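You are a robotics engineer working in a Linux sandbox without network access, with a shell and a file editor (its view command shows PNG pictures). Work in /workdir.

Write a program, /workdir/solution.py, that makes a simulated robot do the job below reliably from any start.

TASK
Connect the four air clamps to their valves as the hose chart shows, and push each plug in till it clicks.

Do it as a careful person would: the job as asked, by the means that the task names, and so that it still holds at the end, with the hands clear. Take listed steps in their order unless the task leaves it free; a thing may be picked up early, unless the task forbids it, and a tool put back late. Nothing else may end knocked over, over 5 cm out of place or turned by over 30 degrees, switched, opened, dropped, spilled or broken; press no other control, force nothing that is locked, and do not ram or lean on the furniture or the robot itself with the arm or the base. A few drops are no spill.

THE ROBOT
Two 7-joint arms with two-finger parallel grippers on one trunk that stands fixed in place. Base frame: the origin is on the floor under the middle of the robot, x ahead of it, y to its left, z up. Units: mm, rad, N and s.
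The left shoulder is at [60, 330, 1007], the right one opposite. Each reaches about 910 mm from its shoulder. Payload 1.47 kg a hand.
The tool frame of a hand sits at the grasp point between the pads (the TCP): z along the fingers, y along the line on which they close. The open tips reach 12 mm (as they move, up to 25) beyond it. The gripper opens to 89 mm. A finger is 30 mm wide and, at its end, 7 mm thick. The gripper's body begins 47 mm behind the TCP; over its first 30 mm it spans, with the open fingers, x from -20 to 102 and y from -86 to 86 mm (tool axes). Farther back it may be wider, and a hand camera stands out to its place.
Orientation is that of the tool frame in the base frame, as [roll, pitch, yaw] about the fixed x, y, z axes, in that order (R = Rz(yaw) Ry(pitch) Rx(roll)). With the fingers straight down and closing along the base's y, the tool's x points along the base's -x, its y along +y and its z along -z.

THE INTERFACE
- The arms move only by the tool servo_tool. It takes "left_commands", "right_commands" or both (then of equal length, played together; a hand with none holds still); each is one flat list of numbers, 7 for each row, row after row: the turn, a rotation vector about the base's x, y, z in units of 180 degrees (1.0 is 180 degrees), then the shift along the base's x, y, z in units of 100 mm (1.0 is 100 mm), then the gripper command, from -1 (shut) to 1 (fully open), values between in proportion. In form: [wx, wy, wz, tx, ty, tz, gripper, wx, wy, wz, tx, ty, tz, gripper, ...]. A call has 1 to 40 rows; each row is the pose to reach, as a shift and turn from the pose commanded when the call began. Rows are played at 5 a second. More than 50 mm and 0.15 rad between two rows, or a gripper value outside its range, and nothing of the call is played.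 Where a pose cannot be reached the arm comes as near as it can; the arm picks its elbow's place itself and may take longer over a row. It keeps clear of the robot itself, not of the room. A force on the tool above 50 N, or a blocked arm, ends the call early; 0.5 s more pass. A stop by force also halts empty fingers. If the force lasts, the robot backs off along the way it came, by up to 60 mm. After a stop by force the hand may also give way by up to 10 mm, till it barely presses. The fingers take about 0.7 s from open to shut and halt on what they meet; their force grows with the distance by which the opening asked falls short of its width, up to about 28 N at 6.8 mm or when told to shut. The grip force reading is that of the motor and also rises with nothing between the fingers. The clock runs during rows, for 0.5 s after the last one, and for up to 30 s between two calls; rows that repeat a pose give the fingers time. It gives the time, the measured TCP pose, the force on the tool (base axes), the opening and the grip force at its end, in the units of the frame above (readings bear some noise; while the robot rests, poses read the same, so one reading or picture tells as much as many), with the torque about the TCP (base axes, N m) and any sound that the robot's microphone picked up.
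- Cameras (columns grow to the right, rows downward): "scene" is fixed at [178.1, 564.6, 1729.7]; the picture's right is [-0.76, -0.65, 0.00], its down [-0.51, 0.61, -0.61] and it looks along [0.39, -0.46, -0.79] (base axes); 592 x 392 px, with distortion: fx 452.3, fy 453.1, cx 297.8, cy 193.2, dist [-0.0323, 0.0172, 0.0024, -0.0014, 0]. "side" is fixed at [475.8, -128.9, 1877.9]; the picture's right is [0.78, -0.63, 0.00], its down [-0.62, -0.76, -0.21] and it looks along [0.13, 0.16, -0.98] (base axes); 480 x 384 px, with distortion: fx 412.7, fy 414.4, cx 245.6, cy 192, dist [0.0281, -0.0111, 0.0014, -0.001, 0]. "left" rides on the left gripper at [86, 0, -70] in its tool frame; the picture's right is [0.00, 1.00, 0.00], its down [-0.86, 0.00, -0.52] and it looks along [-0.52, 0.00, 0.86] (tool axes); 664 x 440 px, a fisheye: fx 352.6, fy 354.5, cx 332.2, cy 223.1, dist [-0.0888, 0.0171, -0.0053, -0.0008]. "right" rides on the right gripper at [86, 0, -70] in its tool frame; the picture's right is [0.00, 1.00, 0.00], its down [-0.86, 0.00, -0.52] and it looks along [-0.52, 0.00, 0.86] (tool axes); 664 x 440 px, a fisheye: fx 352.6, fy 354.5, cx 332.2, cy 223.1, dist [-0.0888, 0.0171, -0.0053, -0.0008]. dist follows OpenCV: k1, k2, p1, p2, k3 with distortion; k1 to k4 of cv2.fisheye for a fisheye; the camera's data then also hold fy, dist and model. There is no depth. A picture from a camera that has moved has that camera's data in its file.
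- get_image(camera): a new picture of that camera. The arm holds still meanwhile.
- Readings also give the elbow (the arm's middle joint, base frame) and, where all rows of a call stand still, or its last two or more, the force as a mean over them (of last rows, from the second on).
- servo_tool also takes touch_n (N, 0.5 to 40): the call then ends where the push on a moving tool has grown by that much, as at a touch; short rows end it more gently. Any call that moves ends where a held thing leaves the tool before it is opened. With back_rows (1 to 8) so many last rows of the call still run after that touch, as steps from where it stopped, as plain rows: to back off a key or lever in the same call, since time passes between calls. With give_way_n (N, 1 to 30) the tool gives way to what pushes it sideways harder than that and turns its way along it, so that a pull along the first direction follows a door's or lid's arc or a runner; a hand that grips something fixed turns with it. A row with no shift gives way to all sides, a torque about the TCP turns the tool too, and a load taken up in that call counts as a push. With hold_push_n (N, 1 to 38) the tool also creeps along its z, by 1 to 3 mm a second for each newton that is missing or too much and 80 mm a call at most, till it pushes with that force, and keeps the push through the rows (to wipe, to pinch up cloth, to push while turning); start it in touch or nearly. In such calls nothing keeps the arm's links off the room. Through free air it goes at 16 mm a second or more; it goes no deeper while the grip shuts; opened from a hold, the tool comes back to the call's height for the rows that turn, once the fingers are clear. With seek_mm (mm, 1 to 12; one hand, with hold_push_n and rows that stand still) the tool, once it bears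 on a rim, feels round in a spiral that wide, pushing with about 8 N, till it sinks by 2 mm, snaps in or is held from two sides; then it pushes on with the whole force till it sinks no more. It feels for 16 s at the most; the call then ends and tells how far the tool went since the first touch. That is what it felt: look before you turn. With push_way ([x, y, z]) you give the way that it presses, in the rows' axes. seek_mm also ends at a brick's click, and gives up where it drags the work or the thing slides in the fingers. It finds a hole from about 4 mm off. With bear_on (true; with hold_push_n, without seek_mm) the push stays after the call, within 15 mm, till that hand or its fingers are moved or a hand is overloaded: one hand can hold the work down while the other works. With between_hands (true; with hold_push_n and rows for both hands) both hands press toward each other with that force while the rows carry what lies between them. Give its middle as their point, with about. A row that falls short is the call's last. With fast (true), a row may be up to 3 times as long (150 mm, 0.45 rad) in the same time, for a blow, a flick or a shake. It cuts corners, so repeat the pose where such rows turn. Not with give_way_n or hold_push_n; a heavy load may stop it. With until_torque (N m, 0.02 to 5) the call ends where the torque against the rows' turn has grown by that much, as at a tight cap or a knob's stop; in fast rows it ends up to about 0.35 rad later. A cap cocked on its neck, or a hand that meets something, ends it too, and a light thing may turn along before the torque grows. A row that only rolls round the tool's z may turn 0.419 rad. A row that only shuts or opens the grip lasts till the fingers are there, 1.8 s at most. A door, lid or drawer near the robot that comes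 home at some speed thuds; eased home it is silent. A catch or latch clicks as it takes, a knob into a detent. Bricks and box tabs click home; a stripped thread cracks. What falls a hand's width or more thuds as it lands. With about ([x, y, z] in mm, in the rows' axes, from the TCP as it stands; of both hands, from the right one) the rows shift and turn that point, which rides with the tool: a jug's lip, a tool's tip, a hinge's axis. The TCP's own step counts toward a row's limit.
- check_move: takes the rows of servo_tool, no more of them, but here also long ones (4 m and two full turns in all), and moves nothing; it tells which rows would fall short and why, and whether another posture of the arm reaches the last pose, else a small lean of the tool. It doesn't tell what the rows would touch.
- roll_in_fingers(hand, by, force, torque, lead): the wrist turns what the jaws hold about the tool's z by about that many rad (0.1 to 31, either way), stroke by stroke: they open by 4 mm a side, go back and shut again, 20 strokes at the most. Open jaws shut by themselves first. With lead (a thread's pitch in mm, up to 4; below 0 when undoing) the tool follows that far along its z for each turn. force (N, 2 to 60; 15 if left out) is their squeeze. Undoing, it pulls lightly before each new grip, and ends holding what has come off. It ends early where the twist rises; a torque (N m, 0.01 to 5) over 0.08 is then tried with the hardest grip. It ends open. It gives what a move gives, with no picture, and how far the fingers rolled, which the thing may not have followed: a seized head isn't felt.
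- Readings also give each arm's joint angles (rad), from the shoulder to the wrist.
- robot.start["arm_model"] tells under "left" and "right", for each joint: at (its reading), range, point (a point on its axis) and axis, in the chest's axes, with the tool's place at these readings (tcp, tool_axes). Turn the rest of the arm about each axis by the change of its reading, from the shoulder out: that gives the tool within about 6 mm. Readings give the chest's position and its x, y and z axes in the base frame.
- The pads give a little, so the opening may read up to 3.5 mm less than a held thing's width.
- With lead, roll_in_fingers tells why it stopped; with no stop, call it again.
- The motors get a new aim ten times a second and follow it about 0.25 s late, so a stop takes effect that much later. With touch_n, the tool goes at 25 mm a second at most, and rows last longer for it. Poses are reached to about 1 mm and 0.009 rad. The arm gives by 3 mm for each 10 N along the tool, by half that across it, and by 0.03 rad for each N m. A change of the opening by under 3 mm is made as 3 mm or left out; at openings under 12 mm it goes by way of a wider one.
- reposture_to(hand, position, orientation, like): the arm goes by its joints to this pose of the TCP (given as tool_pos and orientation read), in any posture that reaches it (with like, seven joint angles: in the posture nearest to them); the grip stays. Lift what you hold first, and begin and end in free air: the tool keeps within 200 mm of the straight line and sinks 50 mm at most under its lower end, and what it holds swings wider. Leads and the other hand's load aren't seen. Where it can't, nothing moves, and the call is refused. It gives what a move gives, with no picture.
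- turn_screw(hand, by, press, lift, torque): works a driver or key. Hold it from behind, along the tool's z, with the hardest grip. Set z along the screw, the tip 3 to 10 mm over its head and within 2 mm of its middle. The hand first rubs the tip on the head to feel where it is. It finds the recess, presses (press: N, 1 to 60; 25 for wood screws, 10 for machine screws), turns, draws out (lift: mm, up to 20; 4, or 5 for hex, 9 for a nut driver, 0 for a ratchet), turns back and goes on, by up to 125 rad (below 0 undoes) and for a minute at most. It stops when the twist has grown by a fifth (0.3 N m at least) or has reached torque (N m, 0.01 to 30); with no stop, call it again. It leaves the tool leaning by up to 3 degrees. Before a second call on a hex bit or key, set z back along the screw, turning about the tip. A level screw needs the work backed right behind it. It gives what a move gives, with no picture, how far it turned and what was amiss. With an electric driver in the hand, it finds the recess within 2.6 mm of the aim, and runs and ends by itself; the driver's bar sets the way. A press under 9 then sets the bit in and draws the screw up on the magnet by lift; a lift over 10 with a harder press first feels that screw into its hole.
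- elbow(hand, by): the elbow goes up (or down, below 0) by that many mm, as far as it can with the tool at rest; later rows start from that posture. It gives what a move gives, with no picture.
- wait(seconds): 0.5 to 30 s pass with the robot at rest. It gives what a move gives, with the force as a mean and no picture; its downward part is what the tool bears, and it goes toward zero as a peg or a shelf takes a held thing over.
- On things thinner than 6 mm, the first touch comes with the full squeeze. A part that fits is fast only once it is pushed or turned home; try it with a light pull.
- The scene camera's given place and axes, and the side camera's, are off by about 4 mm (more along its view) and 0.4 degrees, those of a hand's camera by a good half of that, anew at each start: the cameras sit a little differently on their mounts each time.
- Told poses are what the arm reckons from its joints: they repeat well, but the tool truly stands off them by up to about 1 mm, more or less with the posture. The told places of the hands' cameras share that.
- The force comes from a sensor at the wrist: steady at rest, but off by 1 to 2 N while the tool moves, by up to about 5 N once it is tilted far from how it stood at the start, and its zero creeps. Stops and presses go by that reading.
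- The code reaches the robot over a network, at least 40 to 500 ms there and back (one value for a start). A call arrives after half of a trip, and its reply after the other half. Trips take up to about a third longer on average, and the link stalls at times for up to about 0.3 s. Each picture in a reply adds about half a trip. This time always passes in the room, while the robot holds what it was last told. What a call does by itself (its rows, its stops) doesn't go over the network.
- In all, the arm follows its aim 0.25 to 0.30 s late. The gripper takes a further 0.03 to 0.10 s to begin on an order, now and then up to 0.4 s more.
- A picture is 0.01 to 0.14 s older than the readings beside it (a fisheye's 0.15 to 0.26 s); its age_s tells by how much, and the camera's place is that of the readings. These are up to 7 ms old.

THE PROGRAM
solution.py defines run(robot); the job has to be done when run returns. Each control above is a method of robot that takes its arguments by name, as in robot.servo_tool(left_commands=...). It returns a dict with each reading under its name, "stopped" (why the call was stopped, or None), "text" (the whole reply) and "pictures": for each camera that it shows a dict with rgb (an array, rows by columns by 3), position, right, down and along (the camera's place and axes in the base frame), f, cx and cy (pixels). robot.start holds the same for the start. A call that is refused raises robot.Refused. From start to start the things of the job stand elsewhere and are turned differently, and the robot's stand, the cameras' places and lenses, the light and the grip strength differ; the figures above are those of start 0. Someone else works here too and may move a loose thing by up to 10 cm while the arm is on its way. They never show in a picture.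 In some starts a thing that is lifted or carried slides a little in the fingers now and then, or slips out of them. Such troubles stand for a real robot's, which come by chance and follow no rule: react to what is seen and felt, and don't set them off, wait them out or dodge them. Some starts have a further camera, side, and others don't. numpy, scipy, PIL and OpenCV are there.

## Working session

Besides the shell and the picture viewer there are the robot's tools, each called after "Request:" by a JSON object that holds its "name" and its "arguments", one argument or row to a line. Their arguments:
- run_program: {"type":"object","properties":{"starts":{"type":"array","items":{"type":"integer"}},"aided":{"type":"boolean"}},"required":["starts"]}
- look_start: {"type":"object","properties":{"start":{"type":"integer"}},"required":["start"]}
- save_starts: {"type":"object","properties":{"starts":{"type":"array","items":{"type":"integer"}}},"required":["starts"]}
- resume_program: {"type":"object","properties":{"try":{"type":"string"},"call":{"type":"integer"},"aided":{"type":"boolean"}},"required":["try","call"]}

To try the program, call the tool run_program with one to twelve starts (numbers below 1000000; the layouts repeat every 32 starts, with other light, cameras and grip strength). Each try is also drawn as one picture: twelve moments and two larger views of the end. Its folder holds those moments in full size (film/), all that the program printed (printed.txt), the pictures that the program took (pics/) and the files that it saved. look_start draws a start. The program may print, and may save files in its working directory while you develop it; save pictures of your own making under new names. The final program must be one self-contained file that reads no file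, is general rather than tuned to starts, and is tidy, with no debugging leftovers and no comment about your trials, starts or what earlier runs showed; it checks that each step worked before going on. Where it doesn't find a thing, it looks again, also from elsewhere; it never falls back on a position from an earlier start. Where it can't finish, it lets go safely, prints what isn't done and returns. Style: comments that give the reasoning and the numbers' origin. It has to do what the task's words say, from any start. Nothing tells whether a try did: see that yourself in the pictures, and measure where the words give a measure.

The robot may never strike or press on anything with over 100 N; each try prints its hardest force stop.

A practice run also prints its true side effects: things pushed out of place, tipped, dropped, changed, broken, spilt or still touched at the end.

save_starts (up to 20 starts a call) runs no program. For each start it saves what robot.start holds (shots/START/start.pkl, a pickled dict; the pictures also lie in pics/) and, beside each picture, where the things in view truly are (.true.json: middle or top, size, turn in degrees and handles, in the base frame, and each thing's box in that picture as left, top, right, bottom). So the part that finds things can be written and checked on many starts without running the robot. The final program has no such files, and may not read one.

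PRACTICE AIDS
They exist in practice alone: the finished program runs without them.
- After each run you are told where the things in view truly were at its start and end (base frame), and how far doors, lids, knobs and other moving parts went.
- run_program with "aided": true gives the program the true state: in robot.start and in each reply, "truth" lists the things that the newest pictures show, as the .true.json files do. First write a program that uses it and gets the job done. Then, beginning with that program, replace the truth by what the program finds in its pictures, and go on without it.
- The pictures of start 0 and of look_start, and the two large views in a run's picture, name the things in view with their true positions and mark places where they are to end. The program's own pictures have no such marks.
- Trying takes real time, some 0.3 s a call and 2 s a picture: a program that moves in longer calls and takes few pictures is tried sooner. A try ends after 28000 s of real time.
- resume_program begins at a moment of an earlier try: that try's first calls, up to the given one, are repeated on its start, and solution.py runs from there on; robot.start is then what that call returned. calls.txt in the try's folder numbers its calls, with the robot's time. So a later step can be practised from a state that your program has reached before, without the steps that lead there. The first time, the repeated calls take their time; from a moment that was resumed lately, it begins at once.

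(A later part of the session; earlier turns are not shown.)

View /workdir/v/a.png

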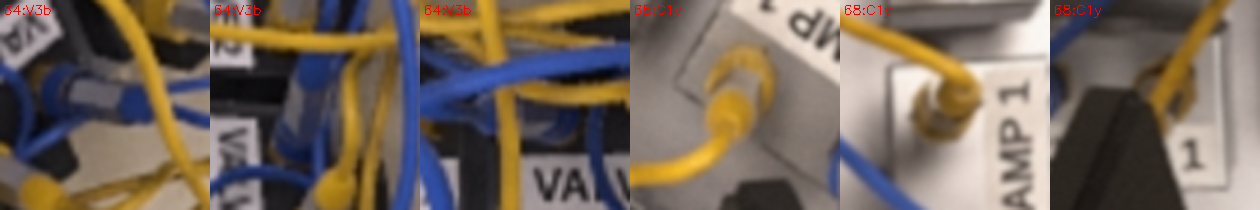

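```bash
cd /workdir && ls && wc -l src/* && cat build.sh && cat src/g_plan.py
```

```text
base.py
build.sh
dbg.py
debug_tail.py
ed.py
exp1.py
exp2.py
exp3.py
fl.py
geo.py
kin.py
lg.py
lg.sh
lib.py
log.txt
mkres.py
mm.py
mont.py
old
pics
pv.py
res.py
rr.py
runs
shots
show.sh
solution.py
sp.py
src
start0
t1.py
t10.py
t11.py
t12.py
t13.py
t14.py
t15.py
t16.py
t17.py
t18.py
t19.py
t2.py
t20.py
t21.py
t22.py
t23.py
t24.py
t25.py
t26.py
t27.py
t28.py
t3.py
t4.py
t5.py
t6.py
t7.py
t8.py
t9.py
tt.py
up.py
v
  100 src/a_geo.py
  121 src/b_plate.py
  221 src/c_bench.py
   81 src/d_chart.py
  176 src/e_arm.py
   53 src/f_room.py
  240 src/g_plan.py
  333 src/h_hand.py
  230 src/i_job.py
 1555 total
#!/bin/bash
# build.sh [debug file]: lib.py = the sources; solution.py = the sources (+ a debug tail)
cd /workdir; cat src/?_*.py > lib.py; cat lib.py $@ > solution.py


# ------------------------------------------------------------------ planning

GRASP_AT = 12.0             # the fingers' corner goes to the middle of the hexagon
CORNER_GAP = 0.5            # that corner over the bench when the fingers shut
HOME_DEPTH = 10.5           # a clicked plug's tip under the port's mouth
CROSSWISE = np.radians(86)  # the greatest slant at which the hand clears the plate at a clamp
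# Ways to take a plug, best first: the slant between it and the fingers, and the skew
# by which the shutting fingers turn it on the bench.
PLAIN, SKEWED, AWKWARD = ([(np.radians(slant), np.radians(way * skew)) for slant, skew in ways
                           for way in ((1, -1) if skew else (1,))] for ways in (
    ((35, 0), (30, 0), (40, 0), (35, 10), (40, 10), (45, 0)),
    ((35, 20), (40, 20), (50, 0), (86, 0), (35, 30), (40, 30), (45, 20)),
    ((35, 40), (40, 40), (45, 30), (45, 40), (55, 0), (55, 20))))
# Where the camera stands off an upright plug, for the right arm. By choice it
# faces the robot: the fingers then shut along the row, and the arm reaches farthest.
FRONTS = np.radians([175, 185, 160, 193, 145, 222, 130, 232])
# A hose that is laid out ends about this far (mm) from its first port, curled this much (rad) toward the robot.
LANDING, CURL = 200.0, 0.55
UPRIGHT = np.pi / 2


def holding(way, front, slant):
    """Tool axes that hold a plug pointing along way, the camera on its front side."""
    return frame(np.cos(slant) * way - np.sin(slant) * front, np.sin(slant) * way + np.cos(slant) * front)


def corner_pose(point, axes):
    """The tool pose that puts the fingers' lowest corner at a point."""
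    x = FINGER_HALF * np.clip(-50 * axes[2, 0], -1, 1)
    return point - axes @ [x, 0, FINGER_TIP], axes


def shifted(pose, shift):
    return pose[0] + shift, pose[1]


class Grasp:
    """How a lying plug is taken.

    By choice low from behind, by the fingers' corner: the fingers then stand only slant off the
    plug's axis, and the hand goes down between the other plugs once the plug is upright.
    Where the arm cannot get behind a plug, it is taken crosswise from above. The hand
    then lies level at the port, so the camera has to be on the hose's side.
    """

    def __init__(self, found, floor, slant, skew=0.0):
        self.found, self.slant, self.skew, self.crosswise = found, slant, skew, slant == CROSSWISE
        self.plug = plug = found.turned(skew, GRASP_AT)
        axes = holding(plug.way, plug.top, slant)
        # The fingers have to stay over the port's collar, which their sloping end passes 9.6 mm from the corner.
        corner = plug.at(min(PLUG_TIP - HOME_DEPTH - min(9.6 * np.tan(slant), 2 * FINGER_HALF + 2), GRASP_AT))
        lowest = corner[2] + min(0, 2 * FINGER_HALF * axes[2, 0])
        corner = corner - plug.top * (lowest - floor - CORNER_GAP) / plug.top[2]
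        self.pose = corner - axes @ [-FINGER_HALF, 0, FINGER_TIP], self.axes(plug.way, plug.top)
        self.hover = ((plug.at(5) + 75 * UP, frame(-UP, -plug.way)) if self.crosswise
                      else shifted(self.pose, 55 * UP - 30 * plug.way))
        # The plug's tip, its direction and the side that lay uppermost, in tool axes.
        self.tip, self.way, self.front = np.array([plug.at(PLUG_TIP) - self.pose[0], plug.way, plug.top]) @ self.pose[1]

    def axes(self, way, front):
        return holding(way, front, self.slant) * ([-1, -1, 1] if self.crosswise else 1)

    def tip_pose(self, point, axes):
        return point - axes @ self.tip, axes

    def upright(self, point, front):
        return self.tip_pose(point, self.axes(-UP, heading(front)))

    def carry(self, stations):
        """Poses that take the plug through stations of (its tip's place, pitch, yaw)."""
        keys = np.array([np.r_[point, pitch, yaw] for point, pitch, yaw in stations])
        steps = [keys[0]]
        for last, key in zip(keys, keys[1:]):
            count = int(max(np.linalg.norm((key - last)[:3]) / 80, np.linalg.norm((key - last)[3:]) / 0.4)) + 1
            steps += list(np.linspace(last, key, count + 1)[1:])
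        axes = [turn(UP * yaw) @ turn(self.plug.side * (pitch - self.plug.tilt)) @ self.pose[1] for *_, pitch, yaw in steps]
        return [self.tip_pose(step[:3], a) for step, a in zip(steps, axes)]


class Errand:
    """Where a plug has to go.

    A hose's first plug has a direction outward from its port in which the rest
    of the hose is to be laid; its second has the anchor, the first one's port.
    """

    def __init__(self, arm, port, anchor=None, outward=None):
        self.arm, self.port, self.mouth, self.outward = arm, port, arm.plate.mouth(port), outward
        self.anchor = None if anchor is None else arm.plate.mouth(anchor)

    def hang(self):
        """Where the first plug is held for the whole hose to hang clear of the bench."""
        return self.mouth + 300 * heading(self.outward) + 240 * UP

    def route(self, grasp, yaw, standing=None):
        """Poses from the bench, or from the mouth that the plug is standing in, to just over the port.

        Turns are made with the fingers straight down, where they cost the least reach.
        Standing plugs reach 35 mm over the mouths, and their hoses about 90 mm.
        """
        tip, steep = grasp.plug.at(PLUG_TIP), UPRIGHT - grasp.slant
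        stations = [(tip + 25 * UP, grasp.plug.tilt, 0)]
        if self.anchor is None:
            # A hose remembers its fold: carried low, it flips its other plug onto the plate.
            # So it is hung up, that plug is set down, and the hose is drawn straight toward the port.
            way, inward = heading(self.outward), wrap(self.outward + np.pi - grasp.plug.angle)
            if standing is None:
                stations += [((tip + self.hang()) / 2 + 105 * UP, 0.4, inward / 2)]
            else:
                stations = [(standing + 25 * UP, UPRIGHT, 0), (standing + 220 * UP, steep, 0)]
            stations += [(self.hang() + 40 * grasp.crosswise * UP, steep, inward), (self.mouth + 220 * way + 140 * UP, UPRIGHT, inward),
                         (self.mouth + 30 * way + 95 * UP, UPRIGHT, yaw)]
        else:
            # An arc over the anchor leaves the hose no slack to snag with.
            stations += [(0.7 * tip + 0.3 * self.anchor + 140 * UP, steep, 0.15 * yaw),
                         (self.anchor + 180 * UP, steep, 0.9 * yaw), (self.mouth + 105 * UP, UPRIGHT, yaw)]
        poses = grasp.carry(stations + [(self.mouth + 55 * UP, UPRIGHT, yaw), (self.mouth + 22 * UP, UPRIGHT, yaw)])
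        return poses[:1] + [self.arm.drawn_in(pose) for pose in poses[1:-1]] + poses[-1:]


class Planner:
    """Finds grasps and routes that one arm can follow."""

    def __init__(self, arm, room):
        self.arm, self.room, self.plate = arm, room, arm.plate

    def lying(self, point, angle):
        return Plug(None, np.r_[point[:2], self.plate.bench + PLUG_AXIS], angle, 0)

    def reaches(self, poses, gap=4):
        return self.room.track(self.arm, self.room.posture(self.arm, poses[0], gap), poses[1:], gap) is not None

    def takes(self, grasp, onward=()):
        """Whether the arm can make a grasp, with reach to spare for a closer look's corrections, and go on."""
        return (self.arm.span(*grasp.pose) < WRIST_REACH + 22
                and self.reaches([self.arm.drawn_in(grasp.hover), grasp.pose, *onward]))

    def grasp(self, plug, errand, ways=PLAIN + SKEWED):
        """A grasp and a turn about the vertical that bring a plug to its port, or None."""
        for way in ways:
            grasp = Grasp(plug, self.plate.bench, *way)
            if not self.takes(grasp):
                continue
            for front in -self.arm.side * FRONTS:
                down = grasp.upright(errand.mouth - HOME_DEPTH * UP, front)
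                if not self.reaches([down]):
                    continue
                short = wrap(front - grasp.plug.angle)
                for yaw in (short, short - 2 * np.pi * np.sign(short)):
                    if abs(yaw) < 5.3 and self.takes(grasp, errand.route(grasp, yaw) + [down]):
                        return grasp, yaw
        return None

    def unplugging(self, port, errand):
        """A grasp of a standing plug, its pose, and the route and turn that lay its hose out anew; or None."""
        mouth = self.plate.mouth(port)
        for slant, front, goal in itertools.product(np.radians([35, 30, 40, 50]), -self.arm.side * FRONTS, -self.arm.side * FRONTS[:3]):
            grasp = Grasp(self.lying(mouth, front), self.plate.bench, slant)
            pose = grasp.upright(mouth - HOME_DEPTH * UP, front)
            route = errand.route(grasp, goal - front, mouth)
            if self.reaches([pose] + route + [grasp.upright(errand.mouth - HOME_DEPTH * UP, goal)]):
                return grasp, pose, route, goal - front
        return None

    def lanes(self, bench, link, own):
        """Directions from a link's outer port to lay its hose in, the roomiest first.

        The hose's own plugs, and what can be traced from them, are no obstacles.
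        """
        room = bench.room_without(own)
        mouth, second = self.plate.mouth(link[0]), Errand(self.arm, link[1], link[0])
        options = []
        for angle in self.arm.side * np.radians(np.arange(45, 116, 5)):
            # The hose leaves the hand on the side away from the robot, and lands 0.12 rad off that way.
            errand = Errand(self.arm, link[0], outward=angle + 0.12 * self.arm.side)
            spot = self.lying(mouth + LANDING * heading(angle), angle + CURL * self.arm.side)
            gaps = bench.grid.sample(room, np.r_[spot.at(np.arange(-60, 46, 15.0)),
                                                 spot.neck + np.outer([30, 60, 90], heading(angle))])
            # Nearer to the robot than the plate's clamps, the plug could swing over the bench's edge.
            if self.plate.local(errand.hang())[0] > -115:
                options.append((10 * abs(abs(angle) - 1.4) - np.minimum(gaps, 45).mean() - 0.5 * min(gaps.min(), 30),
                                angle, errand, spot))
        for _, angle, errand, spot in sorted(options):
            hanging = (errand.hang() + 30 * UP, frame(-UP, -heading(angle)))
            if self.reaches([hanging]) and self.grasp(spot, second):
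                yield errand, spot

    def staging_spots(self, bench, plug, errand):
        """A few bare places beside the plate from which a loose hose's plug can be brought to its port."""
        side, options = self.arm.side, []
        for x, y, angle in itertools.product(range(-120, 140, 20), range(200, 440, 20), (90, 60, 30, 0)):
            spot = self.lying(self.plate.centre + [x, side * y, 0], -side * np.radians(angle))
            room = bench.grid.sample(bench.room, spot.at(np.array([-40, -20, 0, 20, 45]))).min()
            if room > 12:
                options.append((max(0, 40 - room) / 5 + np.linalg.norm(spot.neck - plug.neck) / 200
                                + abs(angle - 70) / 60 + abs(wrap(spot.angle - plug.angle)) / 2, len(options), spot))
        spots = []
        for _, _, spot in sorted(options):
            # A margin of 25 mm and 15 degrees, since a towed plug does not land exactly.
            beyond = self.lying(spot.neck + [25, 0, 0], spot.angle - side * 0.25)
            if (all(spot.distance(other) > 35 for other in spots)
                    and self.reaches([Grasp(beyond, self.plate.bench, *PLAIN[1]).pose]) and self.grasp(spot, errand)):
                spots.append(spot)
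                if len(spots) == 4:
                    break
        return spots

    def tow(self, bench, plug, spots):
        """Where to take a plug's hose, and the poses that lay the plug on one of the spots; or None."""
        course = bench.course(plug)
        course = np.c_[course, np.full(len(course), self.plate.bench + 0.5)]
        things = np.maximum(np.maximum(*bench.colour.values()), bench.steel)
        options = []
        for index in range(4, 14):
            way = unit(course[index - 1] - course[index + 1])
            busy = max(bench.spots(things, np.r_[course[index, :2], azimuth(way)], lattice(range(-14, 15, 2), (side,)))
                       for side in (-17, -14, -11, -8, 8, 11, 14, 17))
            for skew, slant, flip in itertools.product((0, -25, 25, -50, 50), (90, 70, 110, 55, 42), (0, 1)):
                cost = 20 * busy + 0.3 * index + abs(skew) / 30 + abs(slant - 80) / 40
                options.append((cost, index, azimuth(way) + np.radians(skew), np.radians(slant), flip))
        tried = set()
        for _, index, angle, slant, flip in sorted(options):
            key = (index // 4, round(angle / 0.3), slant, flip)
            take = corner_pose(course[index], holding(heading(angle + flip * np.pi), UP, slant))
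            if key in tried or tried.add(key) or not self.reaches([shifted(take, 60 * UP), take], 6):
                continue
            for spot in spots:
                # The plug is hung up, set down on its tip, and laid by drawing the hose back.
                lead = PLUG_BOOT + HOSE_STEP * index
                end = spot.at(-lead) + (3 - PLUG_AXIS) * UP
                start, over = course[index], end + (lead + 25) * spot.way
                yaw = wrap(spot.angle - angle)
                poses = [corner_pose(start + (lead + 45) * UP + (over - start) * share, turn(UP * yaw * share) @ take[1])
                         for share in np.linspace(0, 1, 7)]
                poses += [corner_pose(p, poses[-1][1]) for p in (end + 15 * spot.way + 6 * UP, end)]
                if self.reaches([take] + poses, 6):
                    return take, poses
        return None
```

```bash
cd /workdir && cat src/i_job.py
```

```text
# ------------------------------------------------------------------- the job

# Shifts of the survey's eye (ahead, outward, up), for another look after a setback.
VIEWPOINTS = ((0, 0, 0), (-70, 40, -40), (30, -50, -50))


def clutter(bench, plug):
    """How much of other hoses and plugs lies where the fingers take a plug, 0 to 1.

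    A hose along the fingers' way reads 1, one across it 0.2, and one over the plug thrice that.
    """
    pose, paint = np.r_[plug.neck[:2], plug.angle], np.maximum(*bench.colour.values())
    return max(weight * bench.spots(image, pose, lattice(np.arange(3, 20), (side,)))
               for image, sides, weight in ((paint, range(-18, 19, 2), 1), (paint, (0,), 3),
                                            (bench.steel, (-17, -14, 14, 17), 1))
               for side in sides)


def is_free(bench, plug):
    """Whether a plug can be taken as it lies.

    A hose across the first 70 mm of its own would be caught between that and the fingers, and come along.
    """
    return clutter(bench, plug) < 0.4 and bench.uncovered(plug) > 70


def hoses(bench, plugs):
    """The plugs of one colour in groups, as the hoses most likely join them."""
    costs = {(i, j): bench.pair_cost(plugs[i], plugs[j]) for i, j in itertools.combinations(range(len(plugs)), 2)}
    choices = [pairs for count in range(3) for pairs in itertools.combinations(costs, count)
               if len({i for pair in pairs for i in pair}) == 2 * count]
    best = min(choices, key=lambda pairs: sum(costs[pair] - 24 for pair in pairs))
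    groups = [[plugs[i] for i in pair] for pair in best]
    # False finds score under 0.45.
    return groups + [[p] for p in plugs if p.score > 0.45 and not any(p in group for group in groups)]


def free_end(bench, plugs, anchor, spare):
    """The plug whose hose comes from the anchor, or None.

    Taking a plug of the colour's other hose would join the wrong ports, so a choice also
    has to account for that hose, whose plugs were last seen as spare. Costs are as in a trace.
    """
    def moved(plug):
        return min([8] + [plug.distance(old) / 5 for old in spare])

    def rest_cost(rest):
        ways = [(24 if spare else 0, ())]
        if spare:
            ways += [(14 + moved(p), (p,)) for p in rest]
            ways += [((moved(a) + moved(b) + bench.pair_cost(a, b)) / 2, (a, b)) for a, b in itertools.combinations(rest, 2)]
        return min(cost + 15 * sum(p.score > 0.45 and p not in used for p in rest) for cost, used in ways)

    options = [(10 + rest_cost(plugs), 0, None)]
    for plug in plugs:
        if plug.score > 0.35 and np.linalg.norm(plug.neck - anchor) < HOSE_LENGTH + 20:
            cost = 6 * (1 - plug.score) + 8 - moved(plug) + bench.anchor_cost(plug, anchor) / 2
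            options.append((cost + rest_cost([p for p in plugs if p is not plug]), len(options), plug))
    return min(options)[2]


class Job:
    def __init__(self, robot):
        self.room = Room()
        self.hands = {name: Hand(robot, name, self.room) for name in ("left", "right")}
        self.busy = None
        self.links = []     # (hand, outer port, inner port), in the order of work
        self.spare = {}     # for a hand and a colour, the plugs of the hose not yet taken
        self.setbacks = 0
        self.tows = 0

    def use(self, hand):
        """Gives the bench to one hand at a time."""
        for other in self.hands.values():
            if other is not hand and self.busy in (other, None):
                other.park()
        self.busy = hand

    def begin(self, hand, bench, links):
        """Takes the easiest hose for one of the links and plugs it into the outer port."""
        planner, plugs, options = Planner(hand, self.room), bench.plugs(), []
        for link in links:
            mine = [p for p in plugs if p.colour == link[0][2]][:5]
            errand = Errand(hand, link[0], outward=hand.side * 1.6)
            # A plug in the outermost port would stand in the way of the hose from the one beside it.
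            outermost = link[0][2] == ("blue" if hand.side > 0 else "yellow")
            for own in hoses(bench, mine):
                for plug in own:
                    plan = planner.grasp(plug, errand)
                    # A hose that bends outward from its port stays as it is laid; the other way it springs about.
                    cost = (12 * clutter(bench, plug) + 6 * max(clutter(bench, p) for p in own) + 4 * (2 - len(own))
                            + np.linalg.norm(plug.neck - errand.mouth) / 100 + (1.5 * plan[0].crosswise if plan else 5)
                            + 4 * outermost + 8 * (not is_free(bench, plug)) + 2 * hand.side * bench.fold(plug)
                            + 3 * any(bench.uncovered(p) < HOSE_LENGTH for p in own))
                    options.append((cost, len(options), link, plug, own, [p for p in mine if p not in own and p.score > 0.45]))
        if not options:
            raise Setback("no hose was found")
        _, _, link, plug, own, self.spare[hand, link[0][2]] = min(options)
        errands = [errand for errand, _ in itertools.islice(planner.lanes(bench, link, own), 3)]
        if not errands:
            raise Setback("there is no room to lay a hose out")
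        if not self.bring(hand, bench, plug, errands):
            self.tow(hand, planner.tow(bench, plug, planner.staging_spots(bench, plug, errands[0])))

    def finish(self, hand, bench, link):
        """Plugs in the second end of a hose that has its first in one of the link's ports."""
        planner, colour = Planner(hand, self.room), link[0][2]
        plugs = [p for p in bench.plugs() if p.colour == colour]
        plug = None
        if link[0] in self.room.filled:
            plug = free_end(bench, plugs, hand.plate.mouth(link[0]), self.spare[hand, colour])
        if plug and self.bring(hand, bench, plug, [Errand(hand, link[1], link[0])]):
            return
        lanes = list(itertools.islice(planner.lanes(bench, link, [plug] if plug else []), 6))
        # The hose springs back from any other way than straight out from its port.
        tow = plug and self.tows < 2 and planner.tow(bench, plug, [spot for _, spot in lanes if spot.distance(plug) > 35])
        if tow:
            self.tow(hand, tow)
            return
        # Wherever the free end has got to, the plugged one can be found: start from that again.
        port = link[0] if link[0] in self.room.filled else link[1]
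        for errand, _ in lanes:
            plan = planner.unplugging(port, errand)
            if plan:
                grasp, pose, route, yaw = plan
                self.tows = 0
                hand.unplug(pose, grasp.plug.angle, port)
                hand.insert(grasp, route, grasp.plug.angle + yaw, errand.port)
                return
        raise Setback("a hose's second plug is out of reach")

    def bring(self, hand, bench, plug, errands):
        """Does one of the errands with a plug if it can be taken where it lies; tells whether it could."""
        planner = Planner(hand, self.room)
        for ways, errand in itertools.product((PLAIN, SKEWED, AWKWARD), errands if is_free(bench, plug) else []):
            plan = planner.grasp(plug, errand, ways)
            if plan:
                grasp = hand.pick(plan[0])
                yaw = plan[1] + wrap(plug.angle - grasp.found.angle)
                hand.insert(grasp, errand.route(grasp, yaw), grasp.plug.angle + yaw, errand.port)
                self.tows = 0
                return True
        return False

    def tow(self, hand, plan):
        if not plan:
            raise Setback("a plug is out of reach")
        self.tows += 1
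        hand.tow(*plan)

    def check_ports(self):
        """Strikes off the plugged ports that are seen to be open."""
        hand = self.busy
        hand.forget("pop")
        scores = plugged(hand.port_views(hand.plate.centre), hand.plate)
        self.room.filled -= {port for port, score in zip(PORTS, scores) if score < -0.2}

    def step(self):
        """Does the next thing that the ports' state asks for."""
        todo = sorted((l for l in self.links if not self.room.filled >= set(l[1:])),
                      key=lambda l: -len(self.room.filled & set(l[1:])))
        hand, outer, inner = todo[0]
        self.use(hand)
        bench = hand.survey(VIEWPOINTS[self.setbacks % len(VIEWPOINTS)])
        if self.room.filled & {outer, inner}:
            self.finish(hand, bench, (outer, inner))
        else:
            self.begin(hand, bench, [l[1:] for l in todo if l[1][:2] == outer[:2]])

    def share_out(self, clamps):
        """Gives each arm the two valves and clamps nearer to it, and sets the order of work.

        Links that end at an inner valve come first: their hoses are the ones that others sag onto.
        """
        pairs = sorted(enumerate(clamps), key=sum)
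        for hand, share in ((self.hands["left"], pairs[:2]), (self.hands["right"], pairs[2:])):
            for valve, clamp in share:
                outer, inner = sorted([("valve", valve), ("clamp", clamp)], key=lambda block: hand.side * block[1])
                self.links += [(hand, (*outer, colour), (*inner, colour)) for colour in COLOURS]
        # The arm that is farther from the plate begins: it needs the most room for its hand.
        nearer = np.sign(self.room.plate.centre[1])
        self.links.sort(key=lambda link: (link[1][0], nearer * link[0].side * (1 if link[1][0] == "clamp" else -1)))

    def prepare(self):
        for hand in self.hands.values():
            self.use(hand)
            hand.find_plate()
        self.share_out(self.busy.read_chart())

    def work(self):
        self.prepare()
        idle = 0
        while len(self.room.filled) < len(PORTS) and idle < 8:
            before = len(self.room.filled)
            try:
                self.step()
                self.setbacks = 0
                # A pop is a plug coming out of its port.
                if self.busy.heard("pop") or len(self.room.filled) == len(PORTS):
                    self.check_ports()
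            except Setback as setback:
                print("trying again:", setback)
                self.setbacks += 1
                self.busy.set_opening(GRASP_OPENING)
            idle = 0 if len(self.room.filled) > before else idle + 1

    def leave(self):
        """Takes both hands clear and tells what is not done."""
        for hand in self.hands.values():
            try:
                hand.set_opening(max(hand.opening, GRASP_OPENING))
                if hand is self.busy:
                    hand.park()
            except Setback as setback:
                print("not parked:", setback)
        missing = [f"{row} {block + 1} {colour}" for row, block, colour in PORTS
                   if (row, block, colour) not in self.room.filled]
        if missing:
            print("not done, no plug in:", ", ".join(missing))


def run(robot):
    job = Job(robot)
    try:
        job.work()
    except Setback as setback:
        print("giving up:", setback)
    job.leave()
```

```bash
cd /workdir && cat src/h_hand.py
```

```text
# ------------------------------------------------------------------ handling

GRASP_OPENING = 20.0        # 3.5 mm to spare on either side of the hexagon's corners
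# Places (toward the camera, sideways) at which a port's hole is felt for. The camera
# cannot see how a held plug lies toward or away from it, so that way comes first.
FEELING = ((0, 0), (4, 0), (-4, 0), (8, 0), (-8, 0), (0, 0), (0, 3), (0, -3), (12, 0), (-12, 0))
SAFE_HEIGHT = 190.0         # finger tips over the bench between steps: over the hoses' arches


class Hand(Arm):
    """An arm that gets about the room, looks, and handles plugs."""

    def __init__(self, robot, name, room):
        super().__init__(robot, name)
        self.room = room

    def lack(self, pose):
        """How far a pose's finger tips are under the safe height."""
        return self.room.bench + SAFE_HEIGHT - (pose[0] + FINGER_TIP * pose[1][:, 2])[2]

    def overhead(self, pose):
        """Poses at the safe height over a pose, drawn in more and more for the sake of reach."""
        inward = heading(azimuth(self.pivots[0] - pose[0]))
        return [shifted(pose, max(0, self.lack(pose)) * UP + back * inward) for back in (0, 30, 60, 100)]

    def rise(self):
        if self.lack((self.pos, self.axes)) > 10:
            poses = self.overhead((self.pos, self.axes))
            self.travel(next((p for p in poses if self.room.track(self, self.joints, [p], 0) is not None), poses[-1]))

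    def go(self, pose):
        """Brings the empty hand to a pose from above."""
        self.rise()
        postures = (self.room.posture(self, p) for p in self.overhead(pose))
        above = next((joints for joints in postures if joints is not None), None)
        if above is None:
            raise Setback(f"the {self.name} arm cannot reach a pose")
        if not self.room.swing_is_clear(self, self.joints, above):
            # Drawn in and up, the hand can turn as it likes.
            for joints in (self.joints, above):
                self.swing(np.r_[joints[0], 0.0, -0.3, 1.5, 0.0, 1.3, joints[6]])
        self.swing(above)
        self.travel(pose)

    def park(self):
        self.go((np.array([380.0, 520.0 * self.side, 1080.0]), frame(-UP, [0, -self.side, 0])))

    def look_from(self, eye, target, top):
        """A picture from eye; the hand rolls a little where the wrist needs that."""
        eye, target = np.array(eye, float), np.array(target, float)
        poses = [aimed(eye, target, turn(unit(eye - target) * roll) @ top)
                 for roll in (0, 0.25, -0.25, 0.5, -0.5, 0.8, -0.8)]
        self.go(next((p for p in poses if self.room.posture(self, p) is not None), poses[0]))
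        return self.look()

    def port_views(self, middle):
        """Three close pictures of the ports, from places well apart."""
        s = self.side
        near = np.array([middle[0], s * max(s * middle[1], 40), middle[2]])
        self.opening = FULL_OPENING
        return [self.look_from(near + eye, middle, top) for eye, top in (
            ([-110, 30 * s, 235], [-1, -0.5 * s, 0]), ([-30, 70 * s, 260], [0, -s, 0]), ([10, 0, 260], [1, 0, 0]))]

    def find_plate(self):
        """Finds the ports, and this hand's camera error, from four different views."""
        s = self.side
        for y in (50, -150, 250, 0):
            view = self.look_from([500, s * max(y + 30, 0), BENCH_GUESS + 340], [660, s * y, BENCH_GUESS], [-1, 0, 0])
            pose = search_plate(view)
            if pose is None:
                continue
            plate, mount, agreeing = fit_plate([view] + self.port_views(pose[:3]), pose)
            if agreeing >= 32:
                # Each arm keeps its own plate, which takes up that arm's own errors.
                self.plate, self.mount = plate, mount
                self.room.plate, self.room.bench = plate, plate.bench
                return
        raise Setback("the plate with the ports was not found")

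    def read_chart(self):
        """Finds the chart behind the plate; returns each valve's clamp."""
        centre = self.plate.centre
        for eye, aside in (([-130, 60, 260], 0), ([-60, -60, 240], -120), ([-60, 160, 240], 160), ([-200, 100, 300], 0)):
            view = self.look_from(centre + np.multiply(eye, [1, self.side, 1]), centre + [330, aside * self.side, 130], -UP)
            chart = find_chart(view, self.plate)
            clamps = chart and chart.read(view)
            if clamps:
                self.room.chart = chart
                return clamps
        raise Setback("the hose chart could not be read")

    def survey(self, shift):
        """Maps this arm's side of the bench from two pictures taken from one point."""
        centre, s = self.plate.centre, self.side
        below = np.array([centre[0] + 20, centre[1] + 280 * s, self.plate.bench])
        eye = below + 340 * UP + np.multiply(shift, [1, s, 1])
        poses = [aimed(eye, below + [0, s * y, 0], np.array([0, -s, 0])) for y in (170, -50)]
        self.go(poses[0])
        self.set_opening(FULL_OPENING)
        views = [self.look()]
        self.travel(poses[1])
        views.append(self.look())
        return Map(views, self.plate, (centre[0] - 220, centre[0] + 300), sorted([centre[1], centre[1] + 620 * s]))

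    # On the bench

    def touch_down(self, pose, opening=GRASP_OPENING):
        """Sets the open fingers' corner on the bench, whose height is known to 1 mm."""
        self.opening = opening
        self.travel(shifted(pose, 25 * UP), shifted(pose, 10 * UP), rest=1)
        self.travel(shifted(pose, -1.5 * UP), step=3)

    def tow(self, take, poses):
        self.go(shifted(take, 60 * UP))
        self.touch_down(take)
        self.set_opening(0)
        # The hose is 4 mm thick, and the pads give by 1 mm.
        if not 1 < self.width < 5.5:
            raise Setback(f"the fingers shut to {self.width} mm, which is not one hose")
        self.travel(*poses, step=20)
        self.set_opening(GRASP_OPENING)

    def shut_on_plug(self):
        self.set_opening(0)
        # The hexagon is 11 mm over its flats and 12.7 mm over its corners.
        if not 10.2 < self.width < 13.6:
            raise Setback(f"the fingers shut to {self.width} mm, which is not the plug alone")

    def inspect(self, grasp):
        """The plug as two close looks show it: their parallax tells how high its neck is."""
        (x, y, _), plug = grasp.found.neck, grasp.found
        sightings, slopes = [], []
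        for move, aside in ((self.go, 30), (self.travel, -30)):
            move(self.drawn_in(shifted(grasp.hover, aside * plug.side + 10 * UP)))
            close = Map([self.look()], self.plate, (x - 70, x + 70), (y - 70, y + 70), 0.5)
            seen = [p for p in close.plugs(0.2) if p.colour == plug.colour and p.distance(plug) < 14]
            if not seen:
                raise Setback("the plug is no longer there")
            sightings.append(seen[0])
            slopes.append((close.eye - seen[0].neck) / (close.eye - seen[0].neck)[2])
        spread = slopes[0] - slopes[1]
        # The 1.5 mm taken off are the measure's noise; most plugs lie flat.
        height = np.clip((sightings[1].neck - sightings[0].neck) @ spread / (spread @ spread + 0.01), 0, 20)
        height = min(height, max(0, 2 * (height - 1.5)))
        # A lifted plug rests on its hexagon's front edge, and from 18 degrees on, on its nipple.
        tilt = np.interp(height, [0, 7, 12.7, 20], np.radians([0, 18, 30, 45]))
        neck = (sightings[0].neck + sightings[1].neck + height * (slopes[0] + slopes[1])) / 2
        return Plug(plug.colour, neck, azimuth(sightings[0].way + sightings[1].way), plug.score, tilt)

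    def pick(self, grasp):
        """Takes a plug after a close look at it; returns the grasp as it was made."""
        made = Grasp(self.inspect(grasp), self.plate.bench, grasp.slant, grasp.skew)
        # The hexagon's ends, 12 mm from the corner, stand out sideways by the skew.
        self.touch_down(made.pose, GRASP_OPENING + 24 * np.sin(abs(grasp.skew)))
        self.shut_on_plug()
        return made

    def slide(self, grasp, colour):
        """How much farther out than reckoned the camera sees the plug's boot; None if that is hidden."""
        view = self.look()
        along = np.arange(-26, 32, 0.25)
        spots = (grasp.tip + 4.5 * grasp.front + np.multiply.outer(along - PLUG_TIP, grasp.way)[:, None]
                 + np.multiply.outer([-11, 11, -2.7, 0, 2.7], [0, 1, 0]))
        tint = warmth(view.sample(view.rgb, self.pos + spots @ self.axes.T)) * (1 if colour == "yellow" else -1)
        paint = ramp(tint, 0.2, 0.45)
        # The other colour, or this one on the fingers as well, is a hose that passes in front.
        shown = (1 - paint[:, :2].max(1)) * (1 - ramp(-tint[:, 2:], 0.3, 0.5).max(1))
        # The boot is 9 mm of paint before 15 mm of steel; its face looks 0.7 mm farther out than it is.
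        fits = np.correlate((paint[:, 2:].mean(1) - 0.5) * shown, np.r_[np.full(36, 1 / 36), np.full(60, -1 / 60)], "valid")
        face = fits.argmax() + 36
        return along[face] - 0.7 if fits.max() > 0.45 and shown[face - 8:face + 12].mean() > 0.7 else None

    def sight(self, grasp, colour):
        """Corrects where the plug's tip is taken to be; tells whether the camera could see that."""
        slide = self.slide(grasp, colour)
        grasp.tip = grasp.tip + (slide or 0) * grasp.way
        return slide is not None

    # At the port

    def depth(self, grasp, mouth):
        return mouth[2] - (self.pos + self.axes @ grasp.tip)[2]

    def lean(self, by, load):
        """Presses down by that many mm more (about 1 N each) and yields to the side load.

        The arm gives mostly in its shoulder. Turning the aim about the shoulder
        makes up for just that, where aiming straight down would bend the plug.
        """
        lever = self.pos - self.pivots[0]
        spin = unit(np.cross(UP, lever)) * by / np.hypot(*lever[:2])
        shift = np.cross(spin, lever) + 0.1 * load * [1, 1, 0]
        count = int(abs(by) / 2.5) + 1
        self.send([(spin * k / count, shift * k / count) for k in range(1, count + 1)])

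    def ease(self, rest):
        """Takes the load off the hand, so that it doesn't jump when it opens."""
        for _ in range(4):
            load = self.force - rest
            if abs(load[2]) < 2.5 and np.linalg.norm(load) < 4.5:
                break
            self.lean(-0.8 * load[2], load)

    def stir(self, grasp, mouth, front):
        """Circles the nipple just over the port, to push off a hose that sags onto it.

        Such a hose would be pinched under the hexagon. 11 mm out, it drops between the collars.
        """
        axes = np.array([heading(front), heading(front + np.pi / 2)])
        standing = np.reshape([self.plate.mouth(port) for port in self.room.filled], (-1, 3))
        path = [mouth + 8 * UP, mouth + 1.5 * UP]
        for angle in front + np.arange(10) * np.pi / 4:
            for radius in (11, 8, 5, 0):
                point = mouth + radius * heading(angle) + 1.5 * UP
                # The fingers, as far up as a standing plug reaches, cover this box.
                if (box_distance((standing - point) @ axes.T, [-8, -14], [45, 14]).min(initial=9) > 8
                        and self.room.posture(self, grasp.upright(point, front), 2, self.joints) is not None):
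                    break
            path.append(point)
        self.travel(*[grasp.upright(point, front) for point in path + [mouth + 1.5 * UP]], step=6)

    def seat(self, grasp, aim, front):
        """Sets the nipple down at the aim; if it sinks in there, returns the force at rest."""
        self.travel(grasp.upright(aim + 4 * UP, front))
        self.travel(grasp.upright(aim + 3 * UP, front), rest=2)
        rest, touched = self.force, None
        for _ in range(16):
            load, depth = self.force - rest, self.depth(grasp, aim)
            if touched is None and load[2] > 1.5:
                touched = depth
            if load[2] > 11 or depth > HOME_DEPTH:
                break
            if touched is None:
                self.send([(np.zeros(3), -2 * UP)])
            else:
                self.lean(3, load)
        # In the hole the nipple sinks by 2 to 4 mm under 11 N; on the rim it stays put.
        if touched is not None and touched < 6 and depth - touched > 1.2:
            return rest
        self.ease(rest)
        return None

    def push(self, grasp, mouth, rest):
        """Leans on the plug till it has clicked and is right down, or till the fingers slip.

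        The click takes about 22 N. A hand that gets deeper than the plug can go is slipping on it.
        """
        for _ in range(16):
            load = self.force - rest
            if load[2] > (22 if self.heard("snap") else 30) or self.depth(grasp, mouth) > HOME_DEPTH + 1:
                break
            self.lean(4 if load[2] < 16 else 2.5, load)
        self.ease(rest)

    def regrip(self, grasp, mouth):
        """Takes the standing plug anew, deeper between the pads, where they hold 30 N rather than 18."""
        axes = self.axes
        self.set_opening(19)
        # This point of the fingers goes this high over the mouth, which leaves them 5 mm to push.
        point, height = (([-FINGER_HALF, 0, FINGER_TIP - 12], 8) if grasp.crosswise
                         else ([-3, 0, FINGER_TIP], max(13, 9 + 5 * np.tan(grasp.slant))))
        self.travel((mouth + height * UP - axes @ point, axes), step=8, rest=2)
        rest = self.force
        self.shut_on_plug()
        # A plug that is seated but not home stands about 5.5 mm deep.
        grasp.tip = (mouth - 5.5 * UP - self.pos) @ self.axes
        return rest

    @staticmethod
    def doorway(pose, front):
        """Poses that lead the open fingers off a standing plug, away from its hose."""
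        return [shifted(pose, 25 * heading(front) + 25 * UP), shifted(pose, 50 * heading(front) + 90 * UP)]

    def press_home(self, grasp, port, rest):
        """Pushes a seated plug in; tells whether it clicked."""
        mouth = self.plate.mouth(port)
        self.forget("snap")
        self.push(grasp, mouth, rest)
        for _ in range(2):
            # A plug that is seen right down without a click went down beside the port, and must not be let go.
            if self.heard("snap") or (self.sight(grasp, port[2]) and self.depth(grasp, mouth) > HOME_DEPTH - 1.2):
                break
            self.push(grasp, mouth, self.regrip(grasp, mouth))
        return self.heard("snap")

    def plug_in(self, grasp, front, port):
        """Feels for the port under the held plug and pushes the plug home."""
        mouth = self.plate.mouth(port)
        pushes, fresh = 0, True
        for ahead, aside in FEELING:
            if self.width < 8:
                raise Setback("the plug slipped out of the fingers")
            if fresh:
                self.sight(grasp, port[2])
                self.stir(grasp, mouth, front)
            rest = self.seat(grasp, mouth + ahead * heading(front) + aside * heading(front + np.pi / 2), front)
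            fresh = rest is not None
            if fresh and self.press_home(grasp, port, rest):
                return
            self.travel((self.pos + (self.depth(grasp, mouth) + (20 if fresh else 7)) * UP, self.axes), step=6)
            pushes += fresh
            if pushes == 3:
                break
        raise Setback("the plug did not go in")

    def insert(self, grasp, route, front, port):
        """Carries the held plug along the route, pushes it home and lets go."""
        try:
            self.travel(*route, step=30)
            self.plug_in(grasp, front, port)
        except Setback:
            # Rather than dropped where it is, the plug is taken back the way it came.
            if self.width > 8:
                nearest = np.argmin([np.linalg.norm(pos - self.pos) for pos, _ in route])
                self.follow(route[nearest::-1], 30)
            raise
        self.room.filled.add(port)
        self.set_opening(22)
        self.travel(*self.doorway((self.pos, self.axes), front), step=20)
        if grasp.crosswise:
            # A level hand has its elbow out, and from there a move by the joints would dip to the plate.
            self.travel(self.drawn_in((self.pos + 60 * UP, frame(-UP, -heading(front)))))

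    def unplug(self, pose, front, port):
        doorway = self.doorway(pose, front)
        self.opening = 24
        self.go(doorway[1])
        self.travel(doorway[0], pose, step=12)
        self.shut_on_plug()
        self.room.filled.discard(port)
        self.travel(shifted(pose, 35 * UP), step=5)
```

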